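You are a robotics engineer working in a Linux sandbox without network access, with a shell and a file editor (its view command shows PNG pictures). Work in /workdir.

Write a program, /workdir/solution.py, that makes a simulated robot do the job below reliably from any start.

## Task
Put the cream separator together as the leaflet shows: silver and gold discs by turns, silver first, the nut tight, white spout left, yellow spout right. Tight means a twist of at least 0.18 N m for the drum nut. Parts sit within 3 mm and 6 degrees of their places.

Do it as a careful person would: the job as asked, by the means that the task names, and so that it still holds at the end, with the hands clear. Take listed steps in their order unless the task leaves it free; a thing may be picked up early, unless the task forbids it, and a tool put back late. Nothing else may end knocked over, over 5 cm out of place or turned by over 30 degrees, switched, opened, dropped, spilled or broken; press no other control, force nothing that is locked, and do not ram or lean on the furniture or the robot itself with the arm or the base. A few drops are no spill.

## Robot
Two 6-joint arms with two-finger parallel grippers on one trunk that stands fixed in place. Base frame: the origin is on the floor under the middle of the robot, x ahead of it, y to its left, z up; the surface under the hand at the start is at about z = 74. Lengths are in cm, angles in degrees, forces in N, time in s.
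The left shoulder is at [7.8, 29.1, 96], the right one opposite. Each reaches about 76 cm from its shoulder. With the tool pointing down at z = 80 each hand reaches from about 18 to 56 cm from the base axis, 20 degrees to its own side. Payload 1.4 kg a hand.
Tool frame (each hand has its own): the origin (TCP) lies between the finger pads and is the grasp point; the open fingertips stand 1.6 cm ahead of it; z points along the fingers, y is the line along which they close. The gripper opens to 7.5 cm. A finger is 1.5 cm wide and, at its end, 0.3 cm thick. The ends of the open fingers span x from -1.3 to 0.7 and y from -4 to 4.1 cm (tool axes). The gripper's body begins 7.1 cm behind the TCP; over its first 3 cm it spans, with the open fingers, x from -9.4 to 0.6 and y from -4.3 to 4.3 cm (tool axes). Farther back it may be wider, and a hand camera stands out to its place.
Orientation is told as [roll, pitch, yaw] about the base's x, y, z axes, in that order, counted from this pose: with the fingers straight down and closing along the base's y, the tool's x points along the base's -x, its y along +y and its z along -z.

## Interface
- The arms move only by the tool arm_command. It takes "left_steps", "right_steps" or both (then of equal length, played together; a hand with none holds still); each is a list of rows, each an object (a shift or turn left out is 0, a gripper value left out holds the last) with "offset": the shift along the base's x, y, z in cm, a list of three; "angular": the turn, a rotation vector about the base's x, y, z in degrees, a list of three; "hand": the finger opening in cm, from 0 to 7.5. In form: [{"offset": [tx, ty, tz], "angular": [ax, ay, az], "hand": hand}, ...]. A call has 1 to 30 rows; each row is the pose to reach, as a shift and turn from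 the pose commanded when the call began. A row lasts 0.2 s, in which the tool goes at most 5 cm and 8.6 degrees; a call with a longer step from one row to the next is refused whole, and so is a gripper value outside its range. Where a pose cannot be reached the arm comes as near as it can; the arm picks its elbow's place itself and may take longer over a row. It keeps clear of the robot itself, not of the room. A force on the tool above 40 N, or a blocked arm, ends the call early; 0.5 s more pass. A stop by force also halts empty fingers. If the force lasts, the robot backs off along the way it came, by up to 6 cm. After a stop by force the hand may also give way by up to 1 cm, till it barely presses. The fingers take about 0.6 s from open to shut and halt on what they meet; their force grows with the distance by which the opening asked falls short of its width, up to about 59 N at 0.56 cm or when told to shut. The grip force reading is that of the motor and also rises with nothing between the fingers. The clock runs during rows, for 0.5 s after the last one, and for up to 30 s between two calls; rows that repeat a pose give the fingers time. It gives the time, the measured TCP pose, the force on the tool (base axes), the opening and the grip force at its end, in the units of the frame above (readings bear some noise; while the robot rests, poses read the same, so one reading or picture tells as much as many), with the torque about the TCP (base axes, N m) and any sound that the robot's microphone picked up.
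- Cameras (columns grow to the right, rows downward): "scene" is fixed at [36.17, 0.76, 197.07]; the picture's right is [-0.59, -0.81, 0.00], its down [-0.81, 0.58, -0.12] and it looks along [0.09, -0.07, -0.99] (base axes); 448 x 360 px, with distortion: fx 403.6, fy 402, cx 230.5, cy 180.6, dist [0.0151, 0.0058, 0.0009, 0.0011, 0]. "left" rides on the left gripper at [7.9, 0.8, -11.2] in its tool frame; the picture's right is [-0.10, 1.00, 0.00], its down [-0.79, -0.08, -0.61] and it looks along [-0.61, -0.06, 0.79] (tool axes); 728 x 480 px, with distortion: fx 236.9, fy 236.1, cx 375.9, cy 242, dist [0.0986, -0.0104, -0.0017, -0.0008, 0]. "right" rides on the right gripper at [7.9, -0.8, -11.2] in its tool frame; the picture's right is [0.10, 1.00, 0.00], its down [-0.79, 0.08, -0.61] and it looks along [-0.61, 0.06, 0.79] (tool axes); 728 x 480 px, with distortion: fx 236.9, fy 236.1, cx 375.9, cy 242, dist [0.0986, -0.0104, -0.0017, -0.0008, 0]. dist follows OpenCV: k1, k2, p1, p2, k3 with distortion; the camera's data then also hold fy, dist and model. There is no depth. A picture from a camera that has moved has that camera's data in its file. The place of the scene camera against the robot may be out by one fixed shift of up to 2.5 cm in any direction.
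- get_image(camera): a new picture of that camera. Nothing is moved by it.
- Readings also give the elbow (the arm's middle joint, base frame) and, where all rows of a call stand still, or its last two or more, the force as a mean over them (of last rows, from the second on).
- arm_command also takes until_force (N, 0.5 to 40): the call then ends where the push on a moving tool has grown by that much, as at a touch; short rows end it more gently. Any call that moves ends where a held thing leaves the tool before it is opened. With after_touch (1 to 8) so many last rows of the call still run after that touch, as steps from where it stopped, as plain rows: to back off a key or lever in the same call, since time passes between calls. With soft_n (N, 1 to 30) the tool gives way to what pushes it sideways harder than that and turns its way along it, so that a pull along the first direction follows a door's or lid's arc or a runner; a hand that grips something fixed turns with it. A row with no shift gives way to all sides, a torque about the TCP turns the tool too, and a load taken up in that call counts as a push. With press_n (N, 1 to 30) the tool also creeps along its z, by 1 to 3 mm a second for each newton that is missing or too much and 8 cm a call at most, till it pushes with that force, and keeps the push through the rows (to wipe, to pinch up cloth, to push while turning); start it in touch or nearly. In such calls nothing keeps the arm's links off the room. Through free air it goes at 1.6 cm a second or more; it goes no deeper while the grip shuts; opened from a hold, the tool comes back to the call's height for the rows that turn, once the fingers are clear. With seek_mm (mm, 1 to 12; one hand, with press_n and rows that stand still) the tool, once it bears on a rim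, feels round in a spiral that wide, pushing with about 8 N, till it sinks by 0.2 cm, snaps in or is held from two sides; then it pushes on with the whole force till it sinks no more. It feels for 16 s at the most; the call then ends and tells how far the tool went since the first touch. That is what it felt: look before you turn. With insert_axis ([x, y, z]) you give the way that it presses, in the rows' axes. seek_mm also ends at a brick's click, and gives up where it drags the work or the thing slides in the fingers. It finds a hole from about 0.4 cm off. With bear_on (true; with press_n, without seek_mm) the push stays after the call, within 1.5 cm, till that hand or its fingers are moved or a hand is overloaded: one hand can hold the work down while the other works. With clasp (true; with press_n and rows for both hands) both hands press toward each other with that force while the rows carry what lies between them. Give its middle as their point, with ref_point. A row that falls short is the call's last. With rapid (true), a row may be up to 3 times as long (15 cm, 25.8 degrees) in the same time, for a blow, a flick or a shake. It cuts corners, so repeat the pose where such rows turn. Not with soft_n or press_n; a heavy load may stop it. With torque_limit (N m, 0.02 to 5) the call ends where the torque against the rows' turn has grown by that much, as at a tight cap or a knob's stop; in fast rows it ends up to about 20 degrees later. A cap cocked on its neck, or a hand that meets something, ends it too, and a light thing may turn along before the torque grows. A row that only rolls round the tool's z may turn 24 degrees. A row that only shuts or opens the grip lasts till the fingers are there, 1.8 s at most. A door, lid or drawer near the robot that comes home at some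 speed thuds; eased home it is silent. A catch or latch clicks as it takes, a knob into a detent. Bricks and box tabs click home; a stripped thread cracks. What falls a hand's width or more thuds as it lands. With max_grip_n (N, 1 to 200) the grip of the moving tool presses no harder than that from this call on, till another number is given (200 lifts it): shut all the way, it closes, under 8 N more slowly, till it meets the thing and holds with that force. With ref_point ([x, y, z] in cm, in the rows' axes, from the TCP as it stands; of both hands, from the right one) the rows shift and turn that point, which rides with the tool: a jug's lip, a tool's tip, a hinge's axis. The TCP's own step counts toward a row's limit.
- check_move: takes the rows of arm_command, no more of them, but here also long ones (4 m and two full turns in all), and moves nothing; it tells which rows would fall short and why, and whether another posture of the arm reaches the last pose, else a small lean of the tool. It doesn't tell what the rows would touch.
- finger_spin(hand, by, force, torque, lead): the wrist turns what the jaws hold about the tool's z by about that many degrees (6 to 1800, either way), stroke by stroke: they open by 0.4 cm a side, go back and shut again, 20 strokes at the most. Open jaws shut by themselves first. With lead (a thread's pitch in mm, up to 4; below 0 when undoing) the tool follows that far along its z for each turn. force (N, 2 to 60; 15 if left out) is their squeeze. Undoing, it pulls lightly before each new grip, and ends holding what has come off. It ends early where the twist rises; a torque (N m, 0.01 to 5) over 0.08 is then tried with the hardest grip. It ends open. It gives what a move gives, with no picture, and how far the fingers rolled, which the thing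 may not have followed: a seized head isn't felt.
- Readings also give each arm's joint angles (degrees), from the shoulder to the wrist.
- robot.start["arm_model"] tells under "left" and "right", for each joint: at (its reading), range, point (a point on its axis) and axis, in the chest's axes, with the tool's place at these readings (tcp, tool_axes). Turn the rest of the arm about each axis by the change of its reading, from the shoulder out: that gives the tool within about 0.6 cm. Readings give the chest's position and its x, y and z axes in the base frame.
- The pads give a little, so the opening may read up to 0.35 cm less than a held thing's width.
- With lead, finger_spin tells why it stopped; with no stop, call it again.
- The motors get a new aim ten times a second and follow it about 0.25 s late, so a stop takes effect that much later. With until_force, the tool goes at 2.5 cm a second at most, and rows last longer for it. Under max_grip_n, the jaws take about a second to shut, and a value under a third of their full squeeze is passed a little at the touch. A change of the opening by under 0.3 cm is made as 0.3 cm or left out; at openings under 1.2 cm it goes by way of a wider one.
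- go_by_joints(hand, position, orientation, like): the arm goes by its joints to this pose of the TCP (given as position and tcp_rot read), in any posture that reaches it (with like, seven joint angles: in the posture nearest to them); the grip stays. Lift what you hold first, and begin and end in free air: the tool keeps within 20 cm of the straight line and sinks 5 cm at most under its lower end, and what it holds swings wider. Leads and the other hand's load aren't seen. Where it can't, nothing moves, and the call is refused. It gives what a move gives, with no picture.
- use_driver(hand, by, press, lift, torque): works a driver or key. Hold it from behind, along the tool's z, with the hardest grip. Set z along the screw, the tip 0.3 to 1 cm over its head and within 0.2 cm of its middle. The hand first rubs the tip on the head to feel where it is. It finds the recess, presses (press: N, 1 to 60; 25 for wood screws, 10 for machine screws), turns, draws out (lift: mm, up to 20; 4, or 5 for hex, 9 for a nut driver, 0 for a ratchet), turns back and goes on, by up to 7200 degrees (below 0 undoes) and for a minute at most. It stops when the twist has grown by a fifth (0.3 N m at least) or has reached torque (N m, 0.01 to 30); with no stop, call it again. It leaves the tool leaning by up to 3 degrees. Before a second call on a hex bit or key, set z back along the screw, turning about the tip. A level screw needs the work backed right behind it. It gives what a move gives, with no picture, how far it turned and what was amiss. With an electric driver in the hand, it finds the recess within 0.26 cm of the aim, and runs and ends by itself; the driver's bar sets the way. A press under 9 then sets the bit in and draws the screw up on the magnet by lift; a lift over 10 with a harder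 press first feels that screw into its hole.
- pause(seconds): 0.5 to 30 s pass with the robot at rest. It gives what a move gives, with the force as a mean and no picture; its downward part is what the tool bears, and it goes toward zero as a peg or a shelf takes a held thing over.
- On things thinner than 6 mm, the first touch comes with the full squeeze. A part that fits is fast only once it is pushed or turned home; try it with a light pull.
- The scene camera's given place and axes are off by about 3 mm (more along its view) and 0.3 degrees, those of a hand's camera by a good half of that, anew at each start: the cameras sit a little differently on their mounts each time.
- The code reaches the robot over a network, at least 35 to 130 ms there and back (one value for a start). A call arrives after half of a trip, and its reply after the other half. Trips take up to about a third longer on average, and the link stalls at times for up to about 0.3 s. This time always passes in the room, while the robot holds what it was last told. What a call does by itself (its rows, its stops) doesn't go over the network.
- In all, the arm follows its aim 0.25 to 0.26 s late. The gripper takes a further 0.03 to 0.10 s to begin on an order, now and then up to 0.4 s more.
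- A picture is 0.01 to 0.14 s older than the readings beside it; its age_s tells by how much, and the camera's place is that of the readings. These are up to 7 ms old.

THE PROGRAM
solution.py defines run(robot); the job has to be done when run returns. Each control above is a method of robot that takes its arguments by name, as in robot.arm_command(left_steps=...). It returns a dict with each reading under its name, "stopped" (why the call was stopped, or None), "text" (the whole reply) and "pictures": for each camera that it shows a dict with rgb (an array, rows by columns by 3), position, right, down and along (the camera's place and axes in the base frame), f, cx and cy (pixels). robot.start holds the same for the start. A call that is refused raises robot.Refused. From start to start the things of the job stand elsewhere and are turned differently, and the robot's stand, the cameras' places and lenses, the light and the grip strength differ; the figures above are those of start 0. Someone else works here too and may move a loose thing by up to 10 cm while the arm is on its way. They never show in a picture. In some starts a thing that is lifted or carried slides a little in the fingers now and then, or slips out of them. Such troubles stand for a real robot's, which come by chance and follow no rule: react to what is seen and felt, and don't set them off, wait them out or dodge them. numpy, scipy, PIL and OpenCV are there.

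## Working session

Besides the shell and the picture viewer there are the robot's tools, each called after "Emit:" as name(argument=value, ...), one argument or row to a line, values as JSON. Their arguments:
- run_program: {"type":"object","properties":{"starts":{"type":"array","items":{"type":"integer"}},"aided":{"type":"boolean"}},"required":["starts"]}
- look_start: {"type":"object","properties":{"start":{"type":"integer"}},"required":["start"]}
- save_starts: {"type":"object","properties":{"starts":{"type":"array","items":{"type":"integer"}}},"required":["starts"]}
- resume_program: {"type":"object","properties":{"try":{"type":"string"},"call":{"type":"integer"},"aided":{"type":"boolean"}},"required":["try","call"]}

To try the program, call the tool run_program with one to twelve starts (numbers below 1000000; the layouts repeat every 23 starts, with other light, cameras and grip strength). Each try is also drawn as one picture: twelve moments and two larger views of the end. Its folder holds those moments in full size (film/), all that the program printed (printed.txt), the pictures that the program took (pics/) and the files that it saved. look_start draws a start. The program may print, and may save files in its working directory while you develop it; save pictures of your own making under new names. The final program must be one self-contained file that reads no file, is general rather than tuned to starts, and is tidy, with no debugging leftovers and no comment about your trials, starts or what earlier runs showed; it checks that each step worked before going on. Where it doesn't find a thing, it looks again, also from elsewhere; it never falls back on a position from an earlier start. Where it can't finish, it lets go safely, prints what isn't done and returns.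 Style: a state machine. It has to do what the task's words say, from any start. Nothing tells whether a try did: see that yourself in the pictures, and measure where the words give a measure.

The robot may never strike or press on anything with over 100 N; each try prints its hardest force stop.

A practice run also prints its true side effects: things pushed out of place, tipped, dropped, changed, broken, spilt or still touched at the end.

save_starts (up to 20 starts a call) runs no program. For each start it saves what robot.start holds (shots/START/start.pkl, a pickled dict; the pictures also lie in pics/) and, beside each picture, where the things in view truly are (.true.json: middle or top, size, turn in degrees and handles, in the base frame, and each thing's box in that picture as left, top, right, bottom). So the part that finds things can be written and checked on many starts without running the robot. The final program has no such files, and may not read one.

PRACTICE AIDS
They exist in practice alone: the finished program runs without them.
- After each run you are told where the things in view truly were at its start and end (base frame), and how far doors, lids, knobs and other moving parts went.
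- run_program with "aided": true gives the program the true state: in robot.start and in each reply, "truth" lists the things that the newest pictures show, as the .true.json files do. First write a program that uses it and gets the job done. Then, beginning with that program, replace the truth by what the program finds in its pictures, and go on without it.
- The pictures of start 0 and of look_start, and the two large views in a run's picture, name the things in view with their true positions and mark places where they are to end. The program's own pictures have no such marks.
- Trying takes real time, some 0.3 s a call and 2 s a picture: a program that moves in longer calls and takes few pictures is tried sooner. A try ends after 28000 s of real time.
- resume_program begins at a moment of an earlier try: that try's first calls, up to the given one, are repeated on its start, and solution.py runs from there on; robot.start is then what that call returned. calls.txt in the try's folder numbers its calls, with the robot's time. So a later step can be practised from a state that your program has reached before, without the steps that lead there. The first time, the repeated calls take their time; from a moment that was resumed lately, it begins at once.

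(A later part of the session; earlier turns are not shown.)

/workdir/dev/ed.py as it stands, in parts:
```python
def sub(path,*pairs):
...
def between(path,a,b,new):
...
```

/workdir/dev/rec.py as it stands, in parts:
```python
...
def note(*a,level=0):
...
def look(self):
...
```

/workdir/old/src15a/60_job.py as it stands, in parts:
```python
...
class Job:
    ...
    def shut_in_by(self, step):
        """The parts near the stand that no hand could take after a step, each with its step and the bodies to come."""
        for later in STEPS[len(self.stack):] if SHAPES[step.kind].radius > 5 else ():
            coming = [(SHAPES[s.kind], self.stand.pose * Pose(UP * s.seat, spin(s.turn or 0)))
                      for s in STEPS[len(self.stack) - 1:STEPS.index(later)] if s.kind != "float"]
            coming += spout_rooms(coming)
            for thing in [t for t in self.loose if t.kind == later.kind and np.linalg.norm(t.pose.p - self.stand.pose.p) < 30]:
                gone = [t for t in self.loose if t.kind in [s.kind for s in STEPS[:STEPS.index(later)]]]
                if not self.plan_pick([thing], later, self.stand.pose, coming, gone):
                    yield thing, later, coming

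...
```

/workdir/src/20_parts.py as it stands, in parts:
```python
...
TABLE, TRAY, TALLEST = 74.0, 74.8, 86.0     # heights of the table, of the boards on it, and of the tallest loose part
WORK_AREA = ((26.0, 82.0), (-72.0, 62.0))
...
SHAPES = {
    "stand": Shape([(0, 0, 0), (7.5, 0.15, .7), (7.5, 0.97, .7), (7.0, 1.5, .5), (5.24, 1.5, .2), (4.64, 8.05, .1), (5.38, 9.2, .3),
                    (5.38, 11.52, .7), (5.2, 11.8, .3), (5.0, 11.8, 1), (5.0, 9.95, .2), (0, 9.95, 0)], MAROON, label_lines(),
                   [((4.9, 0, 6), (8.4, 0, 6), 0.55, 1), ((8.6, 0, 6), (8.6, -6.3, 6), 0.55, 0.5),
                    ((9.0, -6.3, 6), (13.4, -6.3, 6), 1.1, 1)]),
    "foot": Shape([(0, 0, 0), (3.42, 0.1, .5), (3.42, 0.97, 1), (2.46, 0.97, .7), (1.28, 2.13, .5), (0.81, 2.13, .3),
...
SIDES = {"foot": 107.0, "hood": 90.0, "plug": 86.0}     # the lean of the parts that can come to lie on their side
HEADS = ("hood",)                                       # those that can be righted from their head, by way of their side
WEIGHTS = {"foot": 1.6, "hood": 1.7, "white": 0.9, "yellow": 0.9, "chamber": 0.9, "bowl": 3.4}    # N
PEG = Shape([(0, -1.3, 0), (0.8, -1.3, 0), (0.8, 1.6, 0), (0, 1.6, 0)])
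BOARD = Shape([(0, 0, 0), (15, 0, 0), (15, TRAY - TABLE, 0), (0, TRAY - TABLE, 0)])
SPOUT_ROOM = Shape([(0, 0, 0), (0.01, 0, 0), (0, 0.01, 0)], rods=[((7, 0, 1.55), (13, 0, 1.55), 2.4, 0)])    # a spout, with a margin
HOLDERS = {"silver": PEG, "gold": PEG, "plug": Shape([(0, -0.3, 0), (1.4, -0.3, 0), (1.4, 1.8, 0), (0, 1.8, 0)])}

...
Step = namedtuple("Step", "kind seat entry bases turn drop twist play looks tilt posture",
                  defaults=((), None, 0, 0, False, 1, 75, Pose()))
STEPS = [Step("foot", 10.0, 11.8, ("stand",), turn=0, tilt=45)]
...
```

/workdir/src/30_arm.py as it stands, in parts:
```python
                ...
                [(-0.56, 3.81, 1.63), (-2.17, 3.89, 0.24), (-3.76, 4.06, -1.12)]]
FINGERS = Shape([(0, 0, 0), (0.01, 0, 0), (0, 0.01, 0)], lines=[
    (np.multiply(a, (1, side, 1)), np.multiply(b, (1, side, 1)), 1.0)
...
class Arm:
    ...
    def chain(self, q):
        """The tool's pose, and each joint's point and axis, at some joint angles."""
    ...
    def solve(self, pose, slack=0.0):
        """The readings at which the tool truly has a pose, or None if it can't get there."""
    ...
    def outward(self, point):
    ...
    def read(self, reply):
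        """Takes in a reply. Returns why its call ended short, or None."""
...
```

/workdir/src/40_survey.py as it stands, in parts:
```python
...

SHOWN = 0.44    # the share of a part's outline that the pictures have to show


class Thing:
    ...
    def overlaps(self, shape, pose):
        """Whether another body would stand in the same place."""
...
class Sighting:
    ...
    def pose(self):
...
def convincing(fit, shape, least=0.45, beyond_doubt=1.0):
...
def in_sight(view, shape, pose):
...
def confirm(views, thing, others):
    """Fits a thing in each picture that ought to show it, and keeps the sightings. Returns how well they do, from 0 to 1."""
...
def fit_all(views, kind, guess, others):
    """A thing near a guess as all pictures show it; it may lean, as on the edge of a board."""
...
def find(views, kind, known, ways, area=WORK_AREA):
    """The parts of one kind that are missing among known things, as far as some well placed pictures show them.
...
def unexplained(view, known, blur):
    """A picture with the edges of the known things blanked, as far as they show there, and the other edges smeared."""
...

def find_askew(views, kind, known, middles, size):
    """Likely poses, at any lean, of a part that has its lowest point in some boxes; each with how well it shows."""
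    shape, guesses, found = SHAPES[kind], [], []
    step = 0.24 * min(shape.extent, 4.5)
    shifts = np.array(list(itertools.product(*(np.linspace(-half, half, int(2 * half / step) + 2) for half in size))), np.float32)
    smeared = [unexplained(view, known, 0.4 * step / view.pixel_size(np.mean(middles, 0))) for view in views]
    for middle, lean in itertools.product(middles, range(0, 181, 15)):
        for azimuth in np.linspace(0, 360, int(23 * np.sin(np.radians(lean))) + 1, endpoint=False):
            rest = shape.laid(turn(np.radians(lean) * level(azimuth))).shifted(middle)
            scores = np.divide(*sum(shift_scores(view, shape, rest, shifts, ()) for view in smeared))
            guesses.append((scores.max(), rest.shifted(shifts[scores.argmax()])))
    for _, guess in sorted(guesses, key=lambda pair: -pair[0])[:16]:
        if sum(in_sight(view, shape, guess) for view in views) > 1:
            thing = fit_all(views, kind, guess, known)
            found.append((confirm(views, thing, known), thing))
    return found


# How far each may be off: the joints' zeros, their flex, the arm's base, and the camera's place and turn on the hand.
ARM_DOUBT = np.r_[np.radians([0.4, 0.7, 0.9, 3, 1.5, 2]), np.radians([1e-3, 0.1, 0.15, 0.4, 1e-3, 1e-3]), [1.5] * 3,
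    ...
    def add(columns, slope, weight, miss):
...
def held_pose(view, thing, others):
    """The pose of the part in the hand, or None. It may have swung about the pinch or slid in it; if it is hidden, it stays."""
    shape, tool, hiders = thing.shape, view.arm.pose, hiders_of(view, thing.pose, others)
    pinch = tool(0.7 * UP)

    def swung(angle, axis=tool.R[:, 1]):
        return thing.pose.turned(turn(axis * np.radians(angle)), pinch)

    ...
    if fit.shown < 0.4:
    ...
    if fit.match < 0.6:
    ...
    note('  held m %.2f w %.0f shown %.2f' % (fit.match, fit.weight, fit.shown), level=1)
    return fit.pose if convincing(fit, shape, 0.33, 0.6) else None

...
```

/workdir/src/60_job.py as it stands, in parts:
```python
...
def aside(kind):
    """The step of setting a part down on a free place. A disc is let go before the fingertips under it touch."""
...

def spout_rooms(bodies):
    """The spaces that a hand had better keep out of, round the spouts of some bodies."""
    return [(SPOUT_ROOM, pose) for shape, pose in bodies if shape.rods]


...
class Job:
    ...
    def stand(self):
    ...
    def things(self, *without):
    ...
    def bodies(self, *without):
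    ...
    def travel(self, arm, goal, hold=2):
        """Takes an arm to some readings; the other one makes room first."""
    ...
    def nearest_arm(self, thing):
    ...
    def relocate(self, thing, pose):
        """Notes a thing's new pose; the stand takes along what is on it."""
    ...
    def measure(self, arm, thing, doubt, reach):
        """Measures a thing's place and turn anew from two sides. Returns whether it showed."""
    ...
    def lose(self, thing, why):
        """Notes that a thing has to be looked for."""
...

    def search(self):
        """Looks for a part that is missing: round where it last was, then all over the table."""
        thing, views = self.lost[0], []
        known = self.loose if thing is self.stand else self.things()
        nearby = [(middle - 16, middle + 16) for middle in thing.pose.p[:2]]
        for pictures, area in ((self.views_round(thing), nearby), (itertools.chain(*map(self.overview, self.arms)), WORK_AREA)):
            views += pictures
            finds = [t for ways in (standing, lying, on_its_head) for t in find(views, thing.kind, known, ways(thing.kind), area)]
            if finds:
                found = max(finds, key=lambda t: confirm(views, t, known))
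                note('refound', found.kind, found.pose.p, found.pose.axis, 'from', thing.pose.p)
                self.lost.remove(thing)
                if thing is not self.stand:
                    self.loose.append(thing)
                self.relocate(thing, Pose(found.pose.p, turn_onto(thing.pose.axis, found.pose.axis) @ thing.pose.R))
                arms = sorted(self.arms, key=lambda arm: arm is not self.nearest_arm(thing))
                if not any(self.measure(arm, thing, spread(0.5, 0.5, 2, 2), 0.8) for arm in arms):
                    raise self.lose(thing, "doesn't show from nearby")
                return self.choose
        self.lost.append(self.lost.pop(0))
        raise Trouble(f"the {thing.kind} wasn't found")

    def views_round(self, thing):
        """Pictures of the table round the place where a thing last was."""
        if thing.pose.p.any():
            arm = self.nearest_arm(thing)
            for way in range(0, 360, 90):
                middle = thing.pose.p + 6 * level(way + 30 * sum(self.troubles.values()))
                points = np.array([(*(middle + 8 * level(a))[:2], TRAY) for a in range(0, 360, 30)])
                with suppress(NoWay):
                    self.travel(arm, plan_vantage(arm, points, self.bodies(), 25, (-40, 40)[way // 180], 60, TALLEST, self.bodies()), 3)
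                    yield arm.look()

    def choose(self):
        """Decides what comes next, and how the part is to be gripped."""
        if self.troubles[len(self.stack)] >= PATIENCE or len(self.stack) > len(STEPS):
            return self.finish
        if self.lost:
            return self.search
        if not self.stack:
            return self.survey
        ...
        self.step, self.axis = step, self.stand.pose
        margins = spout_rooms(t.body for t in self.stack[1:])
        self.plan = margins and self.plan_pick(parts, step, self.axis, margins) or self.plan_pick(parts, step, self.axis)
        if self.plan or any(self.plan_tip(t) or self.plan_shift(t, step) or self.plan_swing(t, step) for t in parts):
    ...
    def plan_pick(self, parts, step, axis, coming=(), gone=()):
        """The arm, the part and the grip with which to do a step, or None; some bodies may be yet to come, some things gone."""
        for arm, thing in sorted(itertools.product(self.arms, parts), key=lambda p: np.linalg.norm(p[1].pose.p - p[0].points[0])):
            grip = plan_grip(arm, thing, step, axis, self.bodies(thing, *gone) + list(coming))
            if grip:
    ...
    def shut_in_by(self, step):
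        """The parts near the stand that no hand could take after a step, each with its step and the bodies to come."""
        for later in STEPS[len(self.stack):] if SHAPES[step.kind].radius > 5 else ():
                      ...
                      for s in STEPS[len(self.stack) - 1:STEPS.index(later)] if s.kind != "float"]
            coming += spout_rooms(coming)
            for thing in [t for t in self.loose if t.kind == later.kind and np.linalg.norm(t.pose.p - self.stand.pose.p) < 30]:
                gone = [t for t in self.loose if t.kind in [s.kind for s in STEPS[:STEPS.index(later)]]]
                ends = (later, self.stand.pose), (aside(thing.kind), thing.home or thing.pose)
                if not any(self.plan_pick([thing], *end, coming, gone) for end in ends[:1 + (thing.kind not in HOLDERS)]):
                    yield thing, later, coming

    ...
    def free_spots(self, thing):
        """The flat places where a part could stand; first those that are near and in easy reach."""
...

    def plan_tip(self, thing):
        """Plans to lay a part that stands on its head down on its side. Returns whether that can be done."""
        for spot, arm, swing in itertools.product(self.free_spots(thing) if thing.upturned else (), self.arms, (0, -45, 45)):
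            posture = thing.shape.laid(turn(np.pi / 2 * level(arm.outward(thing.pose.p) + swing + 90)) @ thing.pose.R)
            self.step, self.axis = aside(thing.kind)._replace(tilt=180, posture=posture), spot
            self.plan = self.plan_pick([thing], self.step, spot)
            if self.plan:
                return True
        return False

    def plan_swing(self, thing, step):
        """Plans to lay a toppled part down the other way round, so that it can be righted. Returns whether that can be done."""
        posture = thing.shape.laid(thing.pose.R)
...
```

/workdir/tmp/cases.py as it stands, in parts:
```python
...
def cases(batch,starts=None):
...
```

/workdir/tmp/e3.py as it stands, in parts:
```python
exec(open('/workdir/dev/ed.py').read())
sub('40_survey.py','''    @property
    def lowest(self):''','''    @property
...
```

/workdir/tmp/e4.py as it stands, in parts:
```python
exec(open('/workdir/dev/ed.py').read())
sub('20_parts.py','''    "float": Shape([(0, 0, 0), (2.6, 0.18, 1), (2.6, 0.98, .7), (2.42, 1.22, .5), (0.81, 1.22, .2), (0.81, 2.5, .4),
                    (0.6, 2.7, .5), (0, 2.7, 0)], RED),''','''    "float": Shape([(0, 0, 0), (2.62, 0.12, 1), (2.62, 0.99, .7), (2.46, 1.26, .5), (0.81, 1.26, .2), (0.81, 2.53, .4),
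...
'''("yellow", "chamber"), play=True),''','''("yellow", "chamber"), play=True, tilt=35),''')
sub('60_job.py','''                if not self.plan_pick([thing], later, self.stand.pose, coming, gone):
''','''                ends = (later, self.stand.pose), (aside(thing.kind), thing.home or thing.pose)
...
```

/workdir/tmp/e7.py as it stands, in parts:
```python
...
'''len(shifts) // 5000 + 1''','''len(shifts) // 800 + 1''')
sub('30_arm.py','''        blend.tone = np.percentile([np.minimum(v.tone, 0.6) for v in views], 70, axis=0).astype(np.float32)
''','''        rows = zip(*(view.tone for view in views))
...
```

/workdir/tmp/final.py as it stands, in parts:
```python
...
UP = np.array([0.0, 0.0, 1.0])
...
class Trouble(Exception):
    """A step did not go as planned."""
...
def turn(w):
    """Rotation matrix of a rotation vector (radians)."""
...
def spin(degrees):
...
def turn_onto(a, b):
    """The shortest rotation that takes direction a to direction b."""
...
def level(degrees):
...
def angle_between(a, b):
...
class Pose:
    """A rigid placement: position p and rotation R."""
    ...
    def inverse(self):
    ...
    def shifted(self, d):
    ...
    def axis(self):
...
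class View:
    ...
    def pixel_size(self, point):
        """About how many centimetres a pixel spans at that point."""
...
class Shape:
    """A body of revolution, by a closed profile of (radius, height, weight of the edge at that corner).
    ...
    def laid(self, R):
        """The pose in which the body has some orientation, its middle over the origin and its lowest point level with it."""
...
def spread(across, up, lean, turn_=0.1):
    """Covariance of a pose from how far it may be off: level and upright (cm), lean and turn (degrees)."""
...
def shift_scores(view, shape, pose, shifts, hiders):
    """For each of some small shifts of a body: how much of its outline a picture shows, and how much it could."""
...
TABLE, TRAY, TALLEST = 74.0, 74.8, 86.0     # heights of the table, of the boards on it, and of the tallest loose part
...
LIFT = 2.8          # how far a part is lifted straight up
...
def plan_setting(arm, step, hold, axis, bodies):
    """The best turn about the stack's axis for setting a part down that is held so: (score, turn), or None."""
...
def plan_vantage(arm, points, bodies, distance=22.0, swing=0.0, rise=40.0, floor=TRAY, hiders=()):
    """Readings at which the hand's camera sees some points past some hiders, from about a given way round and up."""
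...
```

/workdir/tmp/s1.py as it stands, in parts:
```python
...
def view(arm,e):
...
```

View /workdir/tmp/a.png

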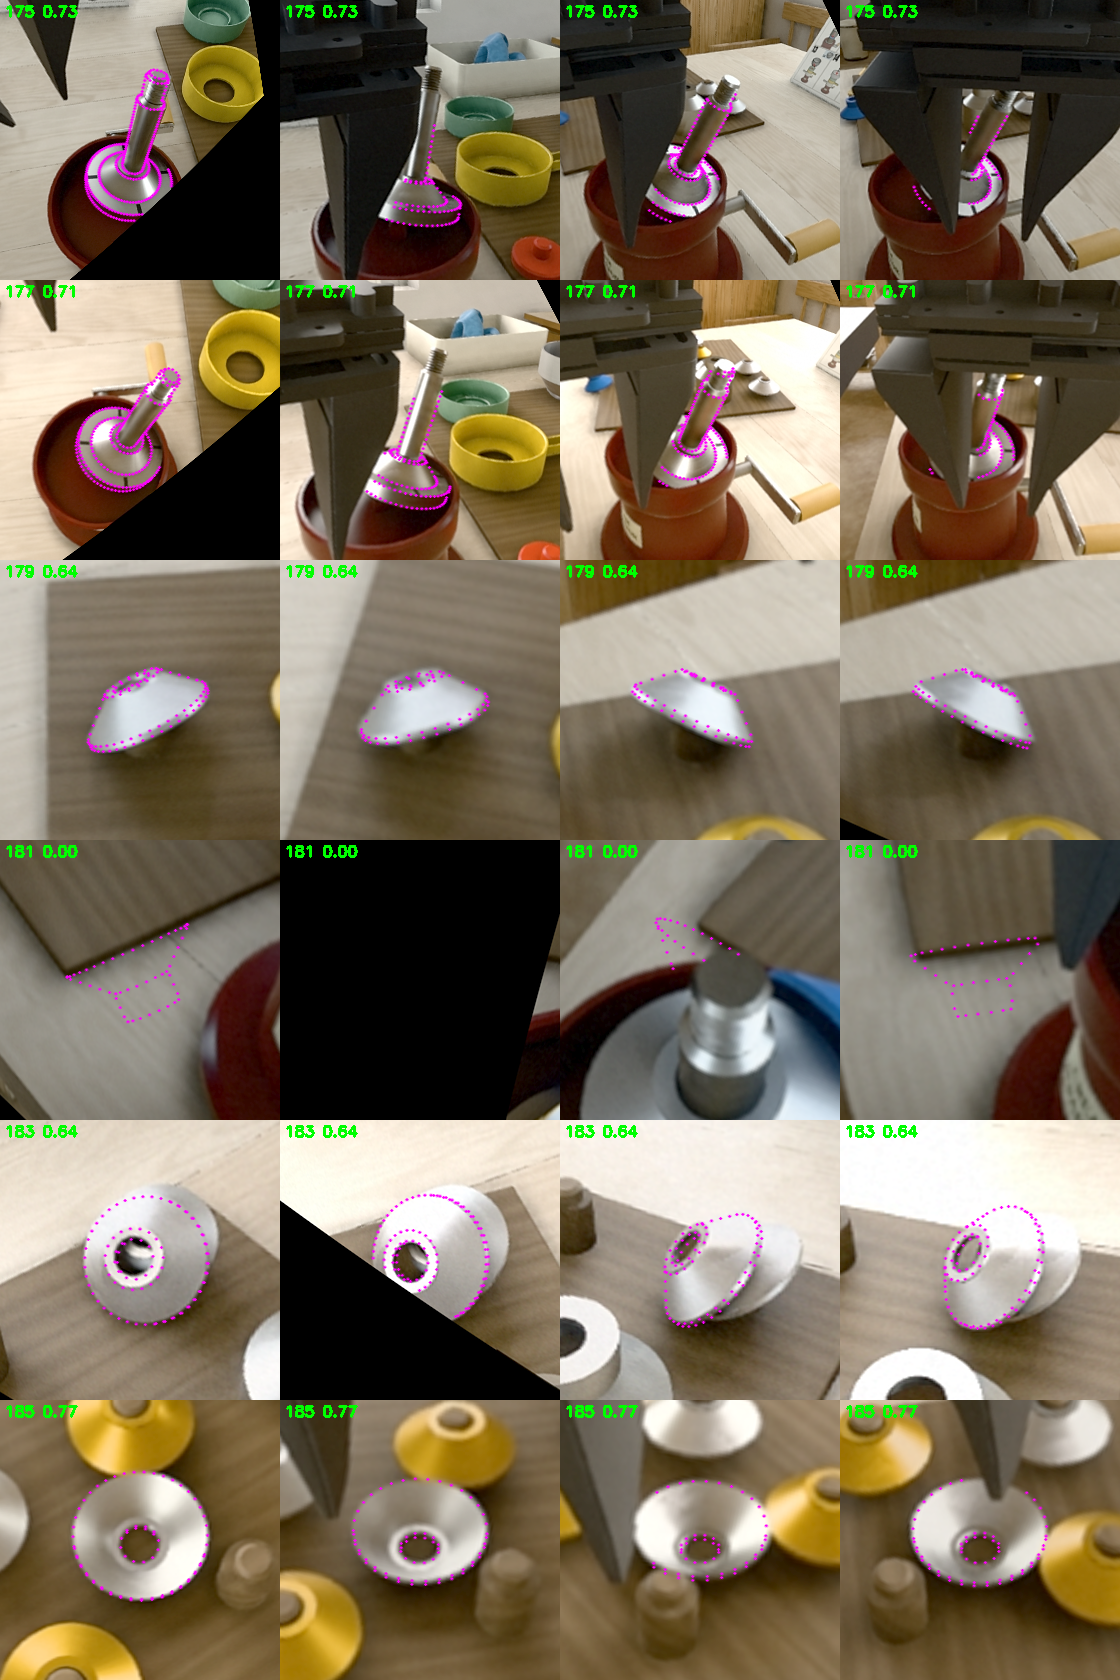

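```bash
cd /workdir; export OMP_NUM_THREADS=1 OPENBLAS_NUM_THREADS=1; cat dev/ed.py; cat > tmp/t17.py <<'E'
exec(open('/workdir/tmp/cases.py').read())
seen=set();out=[]
for s,n,i,job,V,ref in cases('060',sys.argv[1].split(',')):
    t=job.lost[0];known=job.things()
    key=(s,len(job.stack),t.kind)
    if key in seen and not ref: continue
    seen.add(key)
    t0=time.process_time()
    area=[(m-16,m+16) for m in t.pose.p[:2]]
    P=[(confirm(V,f,known),f) for ways in (standing,lying,on_its_head) for f in find(V,t.kind,known,ways(t.kind),area)]
    t1=time.process_time()
    F=find_askew(V,t.kind,known,[np.r_[t.pose.p[:2],TABLE+1.6]],(9,9,1.6))
    F.sort(key=lambda f:-f[0]);P.sort(key=lambda f:-f[0])
    print(s,n,t.kind,t.pose.p,'cpu %.0f %.0f'%(t1-t0,time.process_time()-t1))
    last=[]
    for tag,L in(('P',P),('A',F)):
      for sc,f in L:
        if sc<0.4 or tag=='A' and any(np.linalg.norm(f.pose.p-o.pose.p)<.5 and angle_between(f.pose.axis,o.pose.axis)<8 for o in last): continue
        if tag=='A': last.append(f)
        print('  ',tag,'%.2f'%sc,f.pose.p,f.pose.axis,'low %.2f'%f.lowest,['%s %.2f'%(o.kind,confirm(V,o,known)) for o in known if o.overlaps(*f.body)],flush=True)
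E
(python3 tmp/t17.py 175,176,177,178,179,180 > tmp/o1.txt 2>&1 &) ; (python3 tmp/t17.py 181,182,183,184,185,186 > tmp/o2.txt 2>&1 &) ; cat tmp/t12.py; cat tmp/t14.py
```

```text
def sub(path,*pairs):
    path='/workdir/src/'+path;s=open(path).read()
    for a,b in zip(pairs[::2],pairs[1::2]):
        assert s.count(a)==1,(s.count(a),a)
        s=s.replace(a,b)
    open(path,'w').write(s)
def between(path,a,b,new):
    path='/workdir/src/'+path;s=open(path).read();i=s.index(a);j=s.index(b,i+1) if b else len(s)
    open(path,'w').write(s[:i]+new+s[j:])
import sys,re
exec(open('/workdir/dev/lib.py').read())
for run in sys.argv[1:]:
    r=glob.glob(f'/workdir/runs/{run}*')[0];L=open(r+'/log.txt').read()
    n=int(re.search(r'(\d+) STATE choose',L)[1]);job=load_ck(run,n);m=re.search(r'stand at \[(.*?)\] (\S+)',L)
    job.stand.pose=Pose(np.array(m[1].split(),float),spin(float(m[2])));job.floor=None;job.tight=True;out=[];t0=time.time()
    try:
        for st in STEPS[:13]:
            t=[x for x in job.loose if x.kind==st.kind][0];job.loose.remove(t);t.pose=job.stand.pose*Pose(UP*(st.seat if st.kind!='nut' else 18.2));job.stack.append(t)
        for k in range(14):
            s=job.choose()
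            if s!=job.pick: break
            arm,t,g=job.plan;se=plan_setting(arm,job.step,g.inverse(),job.axis,job.bodies(t));tilt=angle_between(-UP,g.axis)
            t.pose=job.axis*Pose(UP*job.step.seat,spin(se[1]))
            if job.step.bases: job.loose.remove(t);job.stack.append(t);out.append('%s%s%.0f'%(t.kind[0],arm.hand[0].upper(),tilt))
            else: out.append('(%s%s%.0f>%.0f,%.0f)'%(t.kind[0],arm.hand[0].upper(),tilt,*t.pose.p[:2]))
        out.append(s.__name__)
    except Exception as e: out.append('FAIL '+repr(e))
    print(run[-3:],' '.join(out),'%.0fs'%(time.time()-t0),flush=True)
import sys;sys.path.insert(0,'/workdir/dev')
from lib import *
for run in sys.argv[1:]:
    d=pickle.load(open(glob.glob('/workdir/runs/%s*/data.pkl'%run)[0],'rb'))
    out=[]
    for i,p in enumerate(d['pics']):
        if p.get('n',0)<16: continue
        st=[Thing(k,Pose(a,R)) for k,a,R in p['things'][-p['n']:]]
        v=View(p['pic'],p['cam'],p['opening']);v.pose=Pose(*p['pose'])
        y=st[15]
        sp=y.pose(np.array([(7,0,2),(10,0,2),(13,0,2)]))
        if not v.sees(v.project(sp)).all() or np.linalg.norm(v.pose.p-y.pose.p)>32: continue
        hid=[t.body for t in st if t is not y]
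        if p['held']: hid.append((SHAPES[p['held'][0]],Pose(*p['tool'])*Pose(*p['held'][1:])))
        if hidden(v.pose.p,sp,hid).any(): continue
        f=best_fit(v,y.shape,turned_about(y.shape,y.pose),spread(0.4,0.3,1,4),hid)
        if f.match>0.5: out.append('%d:%s%d %.1f'%(i,p['state'][:5],p['n'],wrap(f.pose.yaw+90)))
    print(run,' | '.join(out))
```

```bash
cd /workdir; export OMP_NUM_THREADS=1 OPENBLAS_NUM_THREADS=1; for b in 055 056 057 058 059 060; do echo $b $(ls runs/${b}_*/ck_* 2>/dev/null | wc -l) $(ls -d runs/${b}_* | sed 's/.*start//' | tr '\n' ' '); done; for r in runs/059_* runs/060_*; do echo "$(basename $r) $(grep -m1 'stand at' $r/log.txt | cut -d' ' -f4-8) | $(grep 'pick float\|ASIDE' $r/log.txt | cut -d' ' -f3- | tr '\n' ';')"; done
```

```text
055 0 133
056 0 131
057 12 139 140 141 142 143 144 145 146 147 148 149 150
058 0 151 152 153 154 155 156 157 158 159 160 161 162
059 0 163 164 165 166 167 168 169 170 171 172 173 174
060 359 175 176 177 178 179 180 181 182 183 184 185 186
059_start163 [37.82 -8.11 74.19] 1.38 goal | float right [ 38.69 -25.21  74.89] tilt 20.00 ASIDE;float right [55.09 -8.   73.8 ] tilt 20.00 ;bowl right [ 69.01 -56.78  74.9 ] tilt 65.00 ASIDE;
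059_start164 [33.17 -6.2  74.19] -0.79 | nut left [33.81 35.23 74.76] tilt 25.00 ASIDE;float right [ 37.47 -27.34  74.83] tilt 15.00 ;
059_start165 [34.89 -9.96 74.26] -1.96 goal | float right [ 33.21 -30.35  74.88] tilt 30.00 ;
059_start166 [38.1  -8.71 74.09] 2.52 | float right [ 37.36 -27.16  74.9 ] tilt 30.00 ;
059_start167 [35.19 -8.03 74.  ] | float right [ 31.58 -24.22  74.84] tilt 35.00 ;bowl right [ 67.55 -54.57  74.79] tilt 50.00 ASIDE;
059_start168 [39.55 -8.38 73.92] -1.71 goal | float right [ 35.47 -25.14  74.85] tilt 35.00 ;bowl right [ 69.35 -46.28  74.86] tilt 50.00 ASIDE;
059_start169 [36.72 -6.88 74.34] 1.57 goal | float right [ 36.39 -27.82  74.98] tilt 25.00 ;bowl right [ 63.08 -57.16  74.75] tilt 45.00 ASIDE;
059_start170 [33.09 -8.99 74.42] -0.30 goal | float right [ 32.61 -32.09  74.85] tilt 15.00 ;bowl right [ 62.06 -60.8   74.57] tilt 50.00 ASIDE;
059_start171 [33.78 -6.23 74.27] -1.57 goal | float right [ 30.98 -23.35  74.91] tilt 25.00 ASIDE;float left [51.22  1.31 73.78] tilt 25.00 ;
059_start172 [36.24 -6.15 74.08] -0.66 goal | nut left [34.27 36.26 74.9 ] tilt 20.00 ASIDE;float right [ 35.64 -26.77  74.86] tilt 30.00 ;bowl right [ 72.3  -49.68  74.6 ] tilt 70.00 ASIDE;
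059_start173 [36.36 -6.82 74.22] -1.36 goal | float right [ 40.06 -27.59  74.88] tilt 15.00 ;bowl right [ 73.93 -51.16  74.52] tilt 70.00 ASIDE;
059_start174 [39.14 -8.58 74.08] 1.22 goal | float right [ 36.54 -27.66  74.82] tilt 25.00 ;bowl right [ 63.59 -57.63  74.79] tilt 50.00 ASIDE;
060_start175 [34.41 -5.32 74.22] -2.37 goal | foot right [ 35.19 -44.1   76.73] tilt 64.65 ASIDE;foot right [ 35.18 -43.8   76.84] tilt 88.31 ASIDE;
060_start176 [37.32 -9.5  74.17] -0.06 | float right [ 35.91 -24.51  74.96] tilt 50.00 ASIDE;float right [ 50.12 -26.37  74.73] tilt 15.00 ;bowl right [ 70.3  -48.78  74.79] tilt 50.00 ASIDE;
060_start177 [33.81 -5.52 74.24] 0.19 goal | 
060_start178 [35.62 -8.91 74.11] 1.47 goal | float right [ 34.08 -28.69  74.82] tilt 15.00 ASIDE;float right [52.15 -7.55 73.75] tilt 15.00 ;float right [60.84 -5.51 73.76] tilt 30.00 ;
060_start179 [35.51 -6.6  74.17] -0.22 | 
060_start180 [34.23 -4.66 74.09] -0.06 goal | float right [ 35.37 -22.4   74.89] tilt 25.00 ASIDE;float right [52.6  -0.22 73.7 ] tilt 30.00 ;bowl right [ 67.32 -49.3   74.75] tilt 55.00 ASIDE;
060_start181 [34.7  -6.73 74.22] 1.60 | 
060_start182 [37.24 -8.22 74.15] 1.21 goal | float right [ 35.65 -25.41  74.83] tilt 35.00 ;float right [ 43.78 -29.04  74.65] tilt 10.00 ;
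060_start183 [38.11 -9.37 74.17] -0.63 goal | foot left [63.54  2.56 77.32] tilt 68.16 ASIDE;foot left [43.28  8.59 77.71] tilt 63.26 ASIDE;
060_start184 [36.51 -8.79 74.15] 1.45 goal | 
060_start185 [36.95 -2.52 74.26] 2.33 goal | 
060_start186 [37.59 -8.88 74.15] 1.48 goal | float right [ 38.69 -25.24  74.9 ] tilt 20.00 ASIDE;float right [54.97 -8.18 73.79] tilt 20.00 ;float right [60.71 -5.54 73.75] tilt 45.00 ASIDE;float right [55.25 -7.86 73.76] tilt 20.00 ;bowl right [ 68.99 -56.78  74.94] tilt 65.00 ASIDE;
```

```bash
cd /workdir; export OMP_NUM_THREADS=1 OPENBLAS_NUM_THREADS=1; cp -r src old/src16a; python3 - <<'E'
exec(open('dev/ed.py').read())
sub('20_parts.py','''SPOUT_ROOM = Shape([(0, 0, 0), (0.01, 0, 0), (0, 0.01, 0)], rods=[((7, 0, 1.55), (13, 0, 1.55), 2.4, 0)])    # a spout, with a margin
''','')
sub('60_job.py','''def spout_rooms(bodies):
    """The spaces that a hand had better keep out of, round the spouts of some bodies."""
    return [(SPOUT_ROOM, pose) for shape, pose in bodies if shape.rods]
''','''def spout_rooms(bodies, margin):
    """The spaces that a hand had better keep out of, round the spouts of some bodies."""
    return [(Shape(POINT, rods=[(a, b, r + margin, 0)]), pose) for shape, pose in bodies for a, b, r, _ in shape.rods]
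''','''        margins = spout_rooms(t.body for t in self.stack[1:])
''','''        margins = spout_rooms([t.body for t in self.stack[1:]], 1.1)
''','''"""The parts near the stand that no hand could take after a step, each with its step and the bodies to come."""''',
'''"""The parts that no hand could take well clear of the spouts after a step, each with its step and the bodies to come."""''',
'''            coming += spout_rooms(coming)
''','''            coming += spout_rooms(coming, 3.5)
''','''                ends = (later, self.stand.pose), (aside(thing.kind), thing.home or thing.pose)
                if not any(self.plan_pick([thing], *end, coming, gone) for end in ends[:1 + (thing.kind not in HOLDERS)]):
''','''                if not self.plan_pick([thing], later, self.stand.pose, coming, gone):
''')
sub('20_parts.py','''PEG = Shape''','''POINT = [(0, 0, 0), (0.01, 0, 0), (0, 0.01, 0)]         # the profile of a shape that has only lines or rods
PEG = Shape''')
sub('30_arm.py','Shape([(0, 0, 0), (0.01, 0, 0), (0, 0.01, 0)], lines=[','Shape(POINT, lines=[')
E
sleep 400; cat tmp/o1.txt tmp/o2.txt
```

```text
175 191 foot [34.84 -5.58 86.96] cpu 35 18
175 258 foot [34.84 -5.58 86.96] cpu 35 18
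175 332 foot [ 35.19 -44.1   76.73] cpu 36 21
   P 0.47 [ 34.92 -44.02  77.65] [ 0.03  0.98 -0.19] low 74.11 []
   A 0.53 [ 35.18 -43.67  76.64] [-0.04  1.    0.06] low 73.23 []
   A 0.50 [ 34.95 -44.07  77.46] [ 0.03  0.99 -0.17] low 73.93 []
   A 0.47 [ 35.11 -43.81  77.03] [ 0.02  0.99 -0.16] low 73.50 []
176 215 foot [37.14  6.88 83.9 ] cpu 34 20
   P 0.74 [36.43  8.62 75.01] [0.01 0.   1.  ] low 75.01 []
   A 0.74 [36.43  8.62 75.  ] [0.01 0.   1.  ] low 75.00 []
   A 0.46 [36.49  8.12 74.38] [-0.03  0.14  0.99] low 73.99 []
176 474 gold [55.31 34.45 83.83] cpu 1 22
   P 0.71 [53.11 34.43 76.4 ] [0.54 0.19 0.82] low 74.79 []
   A 0.70 [53.1  34.43 76.4 ] [0.55 0.19 0.82] low 74.79 []
   A 0.54 [53.27 34.49 76.61] [-0.53 -0.19 -0.83] low 74.49 []
176 790 white [ 46.63 -40.02  91.85] cpu 2 18
   P 0.81 [ 50.89 -45.88  74.93] [0.01 0.01 1.  ] low 74.85 []
   A 0.82 [ 50.85 -45.9   74.96] [0.04 0.02 1.  ] low 74.71 []
   A 0.70 [ 50.96 -45.82  80.57] [-0.01 -0.01 -1.  ] low 74.88 []
   A 0.50 [ 50.07 -46.14  80.2 ] [ 0.17  0.06 -0.98] low 73.65 []
176 883 chamber [ 72.65 -25.11  91.23] cpu 1 16
   P 0.74 [ 74.93 -29.01  74.46] [0.11 0.01 0.99] low 73.86 []
   A 0.74 [ 74.95 -29.02  74.42] [0.11 0.   0.99] low 73.84 []
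   A 0.74 [ 75.52 -28.98  78.98] [-0.13 -0.02 -0.99] low 74.25 []
176 1035 bowl [ 54.75 -26.28  91.24] cpu 2 22
   P 0.84 [ 55.87 -26.66  74.83] [ 0.01 -0.01  1.  ] low 74.75 []
   A 0.84 [ 55.87 -26.66  74.83] [ 0.01 -0.01  1.  ] low 74.75 []
   A 0.59 [ 56.38 -26.67  86.87] [-0.03 -0.   -1.  ] low 78.12 []
   A 0.44 [ 53.99 -25.73  85.32] [ 0.37 -0.19 -0.91] low 74.25 []
   A 0.40 [ 54.34 -27.44  86.46] [ 0.21  0.1  -0.97] low 76.36 []
177 198 foot [34.01 -5.82 87.11] cpu 34 17
178 361 gold [43.2  -0.97 98.62] cpu 1 26
   P 0.70 [44.26  4.48 74.21] [ 0.01 -0.01  1.  ] low 74.17 []
   A 0.71 [44.24  4.46 74.25] [ 0.01 -0.    1.  ] low 74.22 []
   A 0.47 [43.65  4.22 75.38] [ 0.75  0.29 -0.6 ] low 72.99 []
   A 0.47 [43.36  4.2  75.93] [ 0.77  0.28 -0.57] low 73.49 []
178 443 gold [41.9  -4.99 94.11] cpu 1 28
   P 0.67 [48.4  -2.97 74.29] [ 0.02 -0.01  1.  ] low 74.23 []
   A 0.67 [48.41 -2.96 74.28] [ 0.02 -0.01  1.  ] low 74.22 []
   A 0.55 [48.4  -2.96 74.49] [ 0.01  0.01 -1.  ] low 72.78 []
   A 0.47 [47.94 -3.37 74.35] [0.26 0.21 0.94] low 73.43 []
181 178 foot [39.83  1.83 89.96] cpu 33 20
   P 0.64 [39.75  5.66 74.77] [0.01 0.01 1.  ] low 74.77 []
   A 0.65 [39.75  5.66 74.77] [0.01 0.01 1.  ] low 74.77 []
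181 344 silver [52.51 14.05 92.36] cpu 1 28
   P 0.62 [51.65 18.   76.28] [ 0.48 -0.34  0.81] low 74.63 []
   A 0.61 [51.65 18.01 76.26] [ 0.48 -0.35  0.81] low 74.61 []
   A 0.48 [51.8  17.96 76.4 ] [-0.47  0.36 -0.8 ] low 74.27 []
181 484 gold [53.63 21.43 87.46] cpu 1 29
   P 0.63 [53.23 25.86 76.21] [ 0.41 -0.46  0.79] low 74.48 []
   A 0.63 [53.23 25.86 76.21] [ 0.41 -0.46  0.79] low 74.48 []
   A 0.47 [53.3  25.74 76.42] [-0.38  0.45 -0.8 ] low 74.29 []
181 535 silver [46.41 -3.51 92.38] cpu 1 27
   P 0.65 [48.23 -2.11 74.27] [0.03 0.   1.  ] low 74.18 []
   A 0.65 [48.23 -2.1  74.25] [0.03 0.   1.  ] low 74.16 []
   A 0.41 [41.    3.07 75.21] [-0.12 -0.9  -0.43] low 72.58 []
   A 0.40 [47.49 -2.96 76.31] [ 0.6   0.61 -0.51] low 73.78 []
181 604 neck [ 34.77  -6.88 100.89] cpu 1 24
182 289 silver [55.6  15.01 90.33] cpu 1 21
   P 0.70 [56.43 19.43 74.92] [ 0.02 -0.01  1.  ] low 74.87 []
   A 0.70 [56.43 19.43 74.91] [ 0.01 -0.    1.  ] low 74.88 []
   A 0.59 [56.44 19.43 75.12] [-0.01  0.02 -1.  ] low 73.39 []
182 856 float [ 35.65 -25.41  74.83] cpu 1 26
   P 0.62 [ 43.84 -29.06  74.62] [ 0.   -0.03  1.  ] low 74.62 []
   A 0.73 [ 43.86 -29.08  75.78] [-0.02  0.   -1.  ] low 73.02 []
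   A 0.62 [ 43.84 -29.06  74.63] [ 0.   -0.03  1.  ] low 74.63 []
182 917 bowl [ 60.93 -28.74  93.79] cpu 1 18
   P 0.74 [ 62.22 -32.91  74.83] [-0.01 -0.02  1.  ] low 74.69 []
   A 0.74 [ 62.22 -32.91  74.83] [-0.01 -0.02  1.  ] low 74.69 []
   A 0.43 [ 63.14 -33.25  85.57] [-0.14  0.13 -0.98] low 75.72 []
183 154 foot [41.06 -7.06 92.28] cpu 32 16
183 243 foot [43.4   8.3  77.55] cpu 36 17
   P 0.65 [43.21  8.51 77.64] [-0.24  0.94 -0.25] low 74.09 []
   A 0.65 [43.21  8.51 77.64] [-0.24  0.94 -0.25] low 74.08 []
   A 0.55 [43.08  8.65 78.12] [-0.23  0.92 -0.32] low 74.51 []
183 336 silver [52.75 27.23 87.3 ] cpu 1 25
   P 0.74 [51.47 30.96 74.73] [ 0. -0.  1.] low 74.71 []
   A 0.74 [51.47 30.96 74.73] [ 0. -0.  1.] low 74.72 []
   A 0.60 [51.47 30.96 74.92] [ 0. -0. -1.] low 73.21 []
   A 0.52 [51.52 30.54 74.95] [-0.06  0.3   0.95] low 74.09 []
183 419 silver [54.48  9.18 91.73] cpu 1 32
   P 0.47 [57.94  2.41 75.77] [ 0.01 -0.02  1.  ] low 75.70 []
   A 0.69 [58.04  2.18 75.64] [ 0.   -0.01 -1.  ] low 73.92 []
   A 0.47 [58.06  2.18 75.45] [0.02 0.04 1.  ] low 75.33 []
   A 0.46 [57.57  2.22 75.59] [ 0.32  0.02 -0.95] low 73.57 []
   A 0.46 [57.82  2.39 75.39] [ 0.25 -0.19 -0.95] low 73.37 []
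   A 0.45 [57.21  2.21 75.77] [ 0.42  0.11 -0.9 ] low 73.69 []
183 501 silver [61.19 10.87 91.11] cpu 2 30
   A 0.64 [62.71 14.24 76.62] [-0.28  0.66  0.7 ] low 74.62 ['silver 0.00']
   A 0.54 [62.63 14.39 76.86] [ 0.28 -0.66 -0.7 ] low 74.69 ['silver 0.00']
   A 0.47 [62.4  14.09 75.88] [0.09 0.65 0.75] low 74.03 ['silver 0.00']
```

```bash
cd /workdir; export OMP_NUM_THREADS=1 OPENBLAS_NUM_THREADS=1; tail -n +56 tmp/o1.txt | grep -A1 "^1" | grep -v "^--" | head -70; tail -n +42 tmp/o2.txt | head -60; for r in 181 184; do grep -B3 "STATE recover" runs/060_start$r/log.txt | grep "held\|pick" ; done; cat runs/05[79]_*/log.txt runs/060_*/log.txt | grep "held m" | awk '$4<0.5' | awk '{print $4}' | sort | uniq -c | tr '\n' ' '
```

```text
178 1029 float [62.36 -5.6  92.97] cpu 1 25
   P 0.65 [60.64 -5.46 74.03] [0.02 0.03 1.  ] low 74.03 []
   A 0.69 [58.04  2.18 75.64] [ 0.   -0.01 -1.  ] low 73.92 []
   A 0.47 [58.06  2.18 75.45] [0.02 0.04 1.  ] low 75.33 []
   A 0.46 [57.57  2.22 75.59] [ 0.32  0.02 -0.95] low 73.57 []
   A 0.46 [57.82  2.39 75.39] [ 0.25 -0.19 -0.95] low 73.37 []
   A 0.45 [57.21  2.21 75.77] [ 0.42  0.11 -0.9 ] low 73.69 []
183 501 silver [61.19 10.87 91.11] cpu 2 30
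   A 0.64 [62.71 14.24 76.62] [-0.28  0.66  0.7 ] low 74.62 ['silver 0.00']
   A 0.54 [62.63 14.39 76.86] [ 0.28 -0.66 -0.7 ] low 74.69 ['silver 0.00']
   A 0.47 [62.4  14.09 75.88] [0.09 0.65 0.75] low 74.03 ['silver 0.00']
184 292 silver [57.27 39.02 87.06] cpu 1 23
   P 0.66 [53.84 42.86 76.2 ] [ 0.01 -0.01  1.  ] low 76.17 []
   A 0.67 [53.84 42.85 76.2 ] [ 0.01 -0.01  1.  ] low 76.16 []
   A 0.62 [53.85 42.85 76.46] [-0.02  0.03 -1.  ] low 74.71 []
   A 0.41 [53.87 42.93 75.86] [ 0.22  0.22 -0.95] low 73.84 []
184 347 gold [52.85 26.28 90.05] cpu 1 21
   P 0.67 [52.68 29.44 74.88] [ 0.02 -0.03  1.  ] low 74.79 []
   A 0.71 [54.36 34.5  76.47] [-0.3  -0.57  0.77] low 74.67 ['gold 0.36']
   A 0.68 [52.69 29.43 74.84] [ 0.02 -0.01  1.  ] low 74.78 []
   A 0.66 [54.25 34.28 76.78] [ 0.22  0.52 -0.82] low 74.65 ['gold 0.36']
   A 0.42 [51.81 31.08 77.32] [ 0.6  -0.74 -0.3 ] low 74.58 ['gold 0.36']
184 402 silver [61.09 14.16 90.23] cpu 1 26
   P 0.63 [63.28 20.12 75.66] [0.06 0.32 0.95] low 74.74 []
   A 0.64 [63.57 20.27 75.3 ] [0.05 0.31 0.95] low 74.41 []
   A 0.63 [63.26 20.1  75.67] [0.07 0.33 0.94] low 74.73 []
   A 0.47 [63.37 20.2  75.71] [-0.05 -0.32 -0.94] low 73.69 []
371   held m 0.53 w 52 shown 0.58
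375   held m 0.58 w 50 shown 0.57
430   held m 0.52 w 84 shown 0.71
443   held m 0.51 w 93 shown 0.70
      1 0.30       1 0.36       1 0.37       3 0.38       2 0.39       2 0.40       1 0.41       1 0.42       2 0.43       1 0.44       1 0.45       2 0.46       2 0.48 
```

```bash
cd /workdir; export OMP_NUM_THREADS=1 OPENBLAS_NUM_THREADS=1; python3 - <<'E'
exec(open('dev/ed.py').read())
sub('20_parts.py','''HEADS = ("hood",)                                       # those that can be righted from their head, by way of their side
''','''HEADS = {"hood": 90.0, "silver": 116.0, "gold": 116.0}  # how far those that can be righted from their head are turned over
''')
between('40_survey.py','def find_askew','# How far each may be off','''def find_askew(views, kind, known, middle, size):
    """Likely poses, at any lean, of a part that has its lowest point in a box, given by its middle and half its size."""
    shape, guesses = SHAPES[kind], []
    step = np.clip(0.24 * shape.extent, 0.6, 1.1)
    shifts = np.array(list(itertools.product(*(np.linspace(-half, half, int(2 * half / step) + 2) for half in size))), np.float32)
    smeared = [unexplained(view, known, 0.4 * step / view.pixel_size(middle)) for view in views]
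    for lean in range(0, 181 if kind in HEADS else 121, 15):
        for azimuth in np.linspace(0, 360, int(23 * np.sin(np.radians(lean))) + 1, endpoint=False):
            rest = shape.laid(turn(np.radians(lean) * level(azimuth))).shifted(middle)
            scores = np.divide(*sum(shift_scores(view, shape, rest, shifts, ()) for view in smeared))
            guesses.append((scores.max(), rest.shifted(shifts[scores.argmax()])))
    guesses = [guess for _, guess in sorted(guesses, key=lambda pair: -pair[0])[:16]]
    things = [fit_all(views, kind, guess, known) for guess in guesses if sum(in_sight(view, shape, guess) for view in views) > 1]
    alike = [t for t in known if t.kind == kind and t.lowest < TALLEST - 5 and confirm(views, t, known) > SHOWN]
    return [t for t in things if t.lowest > TABLE - 0.6 and all(np.linalg.norm(t.pose.p - other.pose.p) > 1.2 for other in alike)]


''')
sub('40_survey.py','convincing(fit, shape, 0.33, 0.6)','convincing(fit, shape, 0.33, 0.45)')
between('60_job.py','    def search(self):','    def choose(self):','''    def search(self):
        """Looks for a part that is missing: round where it last was, then all over the table."""
        thing, views = self.lost[0], []
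        known = self.loose if thing is self.stand else self.things()
        nearby = [(middle - 16, middle + 16) for middle in thing.pose.p[:2]]

        def likelihood(guess):
            return confirm(views, guess, known) - 0.03 * guess.upturned

        for pictures, area in ((self.views_round(thing), nearby), (itertools.chain(*map(self.overview, self.arms)), WORK_AREA)):
            views += pictures
            finds = [t for ways in (standing, lying, on_its_head) for t in find(views, thing.kind, known, ways(thing.kind), area)]
            if views and area is nearby and max(map(likelihood, finds), default=0) < CLEAR:
                finds += [t for box in self.landings(thing) for t in find_askew(views, thing.kind, known, *box)]
            found = max(finds, key=likelihood, default=None)
            if found and confirm(views, found, known) > SHOWN:
                note('refound', found.kind, found.pose.p, found.pose.axis, 'from', thing.pose.p, 'm %.2f' % likelihood(found))
                return self.regain(thing, found.pose)
        self.lost.append(self.lost.pop(0))
        raise Trouble(f"the {thing.kind} wasn't found")

    def landings(self, thing):
        """The boxes (middle and half size) in which a part may have come down askew: on the table and, if near, on the stack."""
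        if thing is self.stand:
            return []
        low, high = STEPS[0].seat, max(t.pose.p[2] + t.shape.height for t in self.stack) - TABLE
        boxes = [(np.r_[thing.pose.p[:2], TABLE + 1.6], (9, 9, 1.6)), (self.stand.pose(UP * (low + high) / 2), (4, 4, (high - low) / 2))]
        return boxes[:1 + (np.hypot(*(thing.pose.p - self.stand.pose.p)[:2]) < 9 + thing.shape.radius)]

    def views_round(self, thing):
        """Pictures of the places round where a thing last was."""
        if thing.pose.p.any():
            arm, sights = self.nearest_arm(thing), []
            for way in range(0, 360, 90):
                middle = thing.pose.p + 6 * level(way + 30 * sum(self.troubles.values()))
                sights.append(([(*(middle + 8 * level(a))[:2], TRAY) for a in range(0, 360, 30)], 25, (-40, 40)[way // 180], 60))
            for middle, (_, _, half) in self.landings(thing)[1:]:
                points = [middle + 5 * level(a) + z * UP for a in range(0, 360, 60) for z in (2 - half, half + thing.shape.height)]
                sights += [(points, 22, swing, 50) for swing in (45, 0, -45)]
            for points, *place in sights:
                with suppress(NoWay):
                    self.travel(arm, plan_vantage(arm, np.array(points), self.bodies(), *place, TALLEST, self.bodies()), 3)
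                    yield arm.look()

    def regain(self, thing, pose):
        """Measures a part that was found again, and returns the next state; it may have fallen onto its seat."""
        self.lost.remove(thing)
        if thing is not self.stand:
            self.loose.append(thing)
        self.relocate(thing, Pose(pose.p, turn_onto(thing.pose.axis, pose.axis) @ thing.pose.R))
        arms = sorted(self.arms, key=lambda arm: arm is not self.nearest_arm(thing))
        if not any(self.measure(arm, thing, spread(0.5, 0.5, 2, 2), 0.8) for arm in arms):
            raise self.lose(thing, "doesn't show from nearby")
        self.step = STEPS[len(self.stack) - 1]
        if thing.kind != self.step.kind or np.linalg.norm(thing.pose.p - self.stand.pose(UP * self.step.seat)) > 0.6:
            return self.choose
        self.stack.append(self.loose.pop())
        return self.check

''')
sub('40_survey.py','''SHOWN = 0.44    # the share of a part's outline that the pictures have to show
''','''SHOWN = 0.44    # the share of a part's outline that the pictures have to show ...
CLEAR = 0.6     # ... and the share that leaves no doubt about its pose
''')
sub('60_job.py','''        for arm, thing in sorted(itertools.product(self.arms, parts), key=lambda p: np.linalg.norm(p[1].pose.p - p[0].points[0])):
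''','''        def rank(pair):
            """The nearest part comes first, unless one lies askew, for that may lie on another."""
            return pair[1].pose.axis[2] > 0.95, np.linalg.norm(pair[1].pose.p - pair[0].points[0])

        for arm, thing in sorted(itertools.product(self.arms, parts), key=rank):
''')
between('60_job.py','    def plan_tip(self, thing):','    def plan_swing','''    def plan_tip(self, thing):
        """Plans to turn a part that stands on its head onto its side, or so far that it tips upright. Returns whether it can be."""
        spots = self.free_spots(thing)[:3] if thing.upturned and thing.kind in HEADS else ()
        for drop, spot, arm, swing in itertools.product((0,) if thing.kind in SIDES else (3, 4, 5, 6), spots, self.arms, (0, -45, 45)):
            over = turn(np.radians(HEADS[thing.kind]) * level(arm.outward(thing.pose.p) + swing + 90))
            self.step, self.axis = Step(thing.kind, 0, LIFT + drop / 2, drop=drop, tilt=180, posture=thing.shape.laid(over @ thing.pose.R)), spot
            self.plan = self.plan_pick([thing], self.step, spot)
            if self.plan:
                return True
        return False

''')
E
cat > tmp/t18.py <<'E'
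exec(open('/workdir/tmp/cases.py').read())
for s,n,i,job,V,ref in cases('060',['183','185']):
    if (s,n) not in(('183',419),('185',267)): continue
    t=job.lost.pop(0)
    t.pose=Pose({'183':(58.04,2.18,75.7),'185':(47.58,46.9,76.55)}[s],turn(np.pi*level(0)));job.loose.append(t)
    print([x.p for x in job.free_spots(t)])
    t0=time.time();ok=job.plan_tip(t);print(s,ok,time.time()-t0)
    if ok:
        arm,_,g=job.plan;st=job.step
        tool=t.pose*g;print(arm.hand,'drop',st.drop,'spot',job.axis.p,'pick axis',tool.axis,np.degrees(arm.solve(tool)),'posture',st.posture.axis)
        sc,tn=plan_setting(arm,st,g.inverse(),job.axis,job.bodies(t))
        tool=job.axis*Pose(UP*st.drop,spin(tn))*st.posture*g;print(sc,tool.p,tool.axis,np.degrees(arm.solve(tool)))
E
python3 tmp/t18.py; tail -n +68 tmp/o2.txt | head -30
```

```text
[array([42.67, 13.12, 74.87]), array([52.14, -6.84, 74.06])]
183 True 1.9431297779083252
left drop 4 spot [42.67 13.12 74.87] pick axis [ 0.68 -0.36 -0.64] [ 28.22  54.34  90.4  -16.31  89.56   0.29] posture [-0.79  0.42  0.44]
4.831520913838624 [41.43 12.35 81.98] [ 0.78  0.48 -0.41] [  52.17   46.48  120.6    -0.23  154.54 -103.43]
[array([39.06, 22.63, 74.85]), array([50.46,  0.51, 74.01])]
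185 False 8.29450249671936
```

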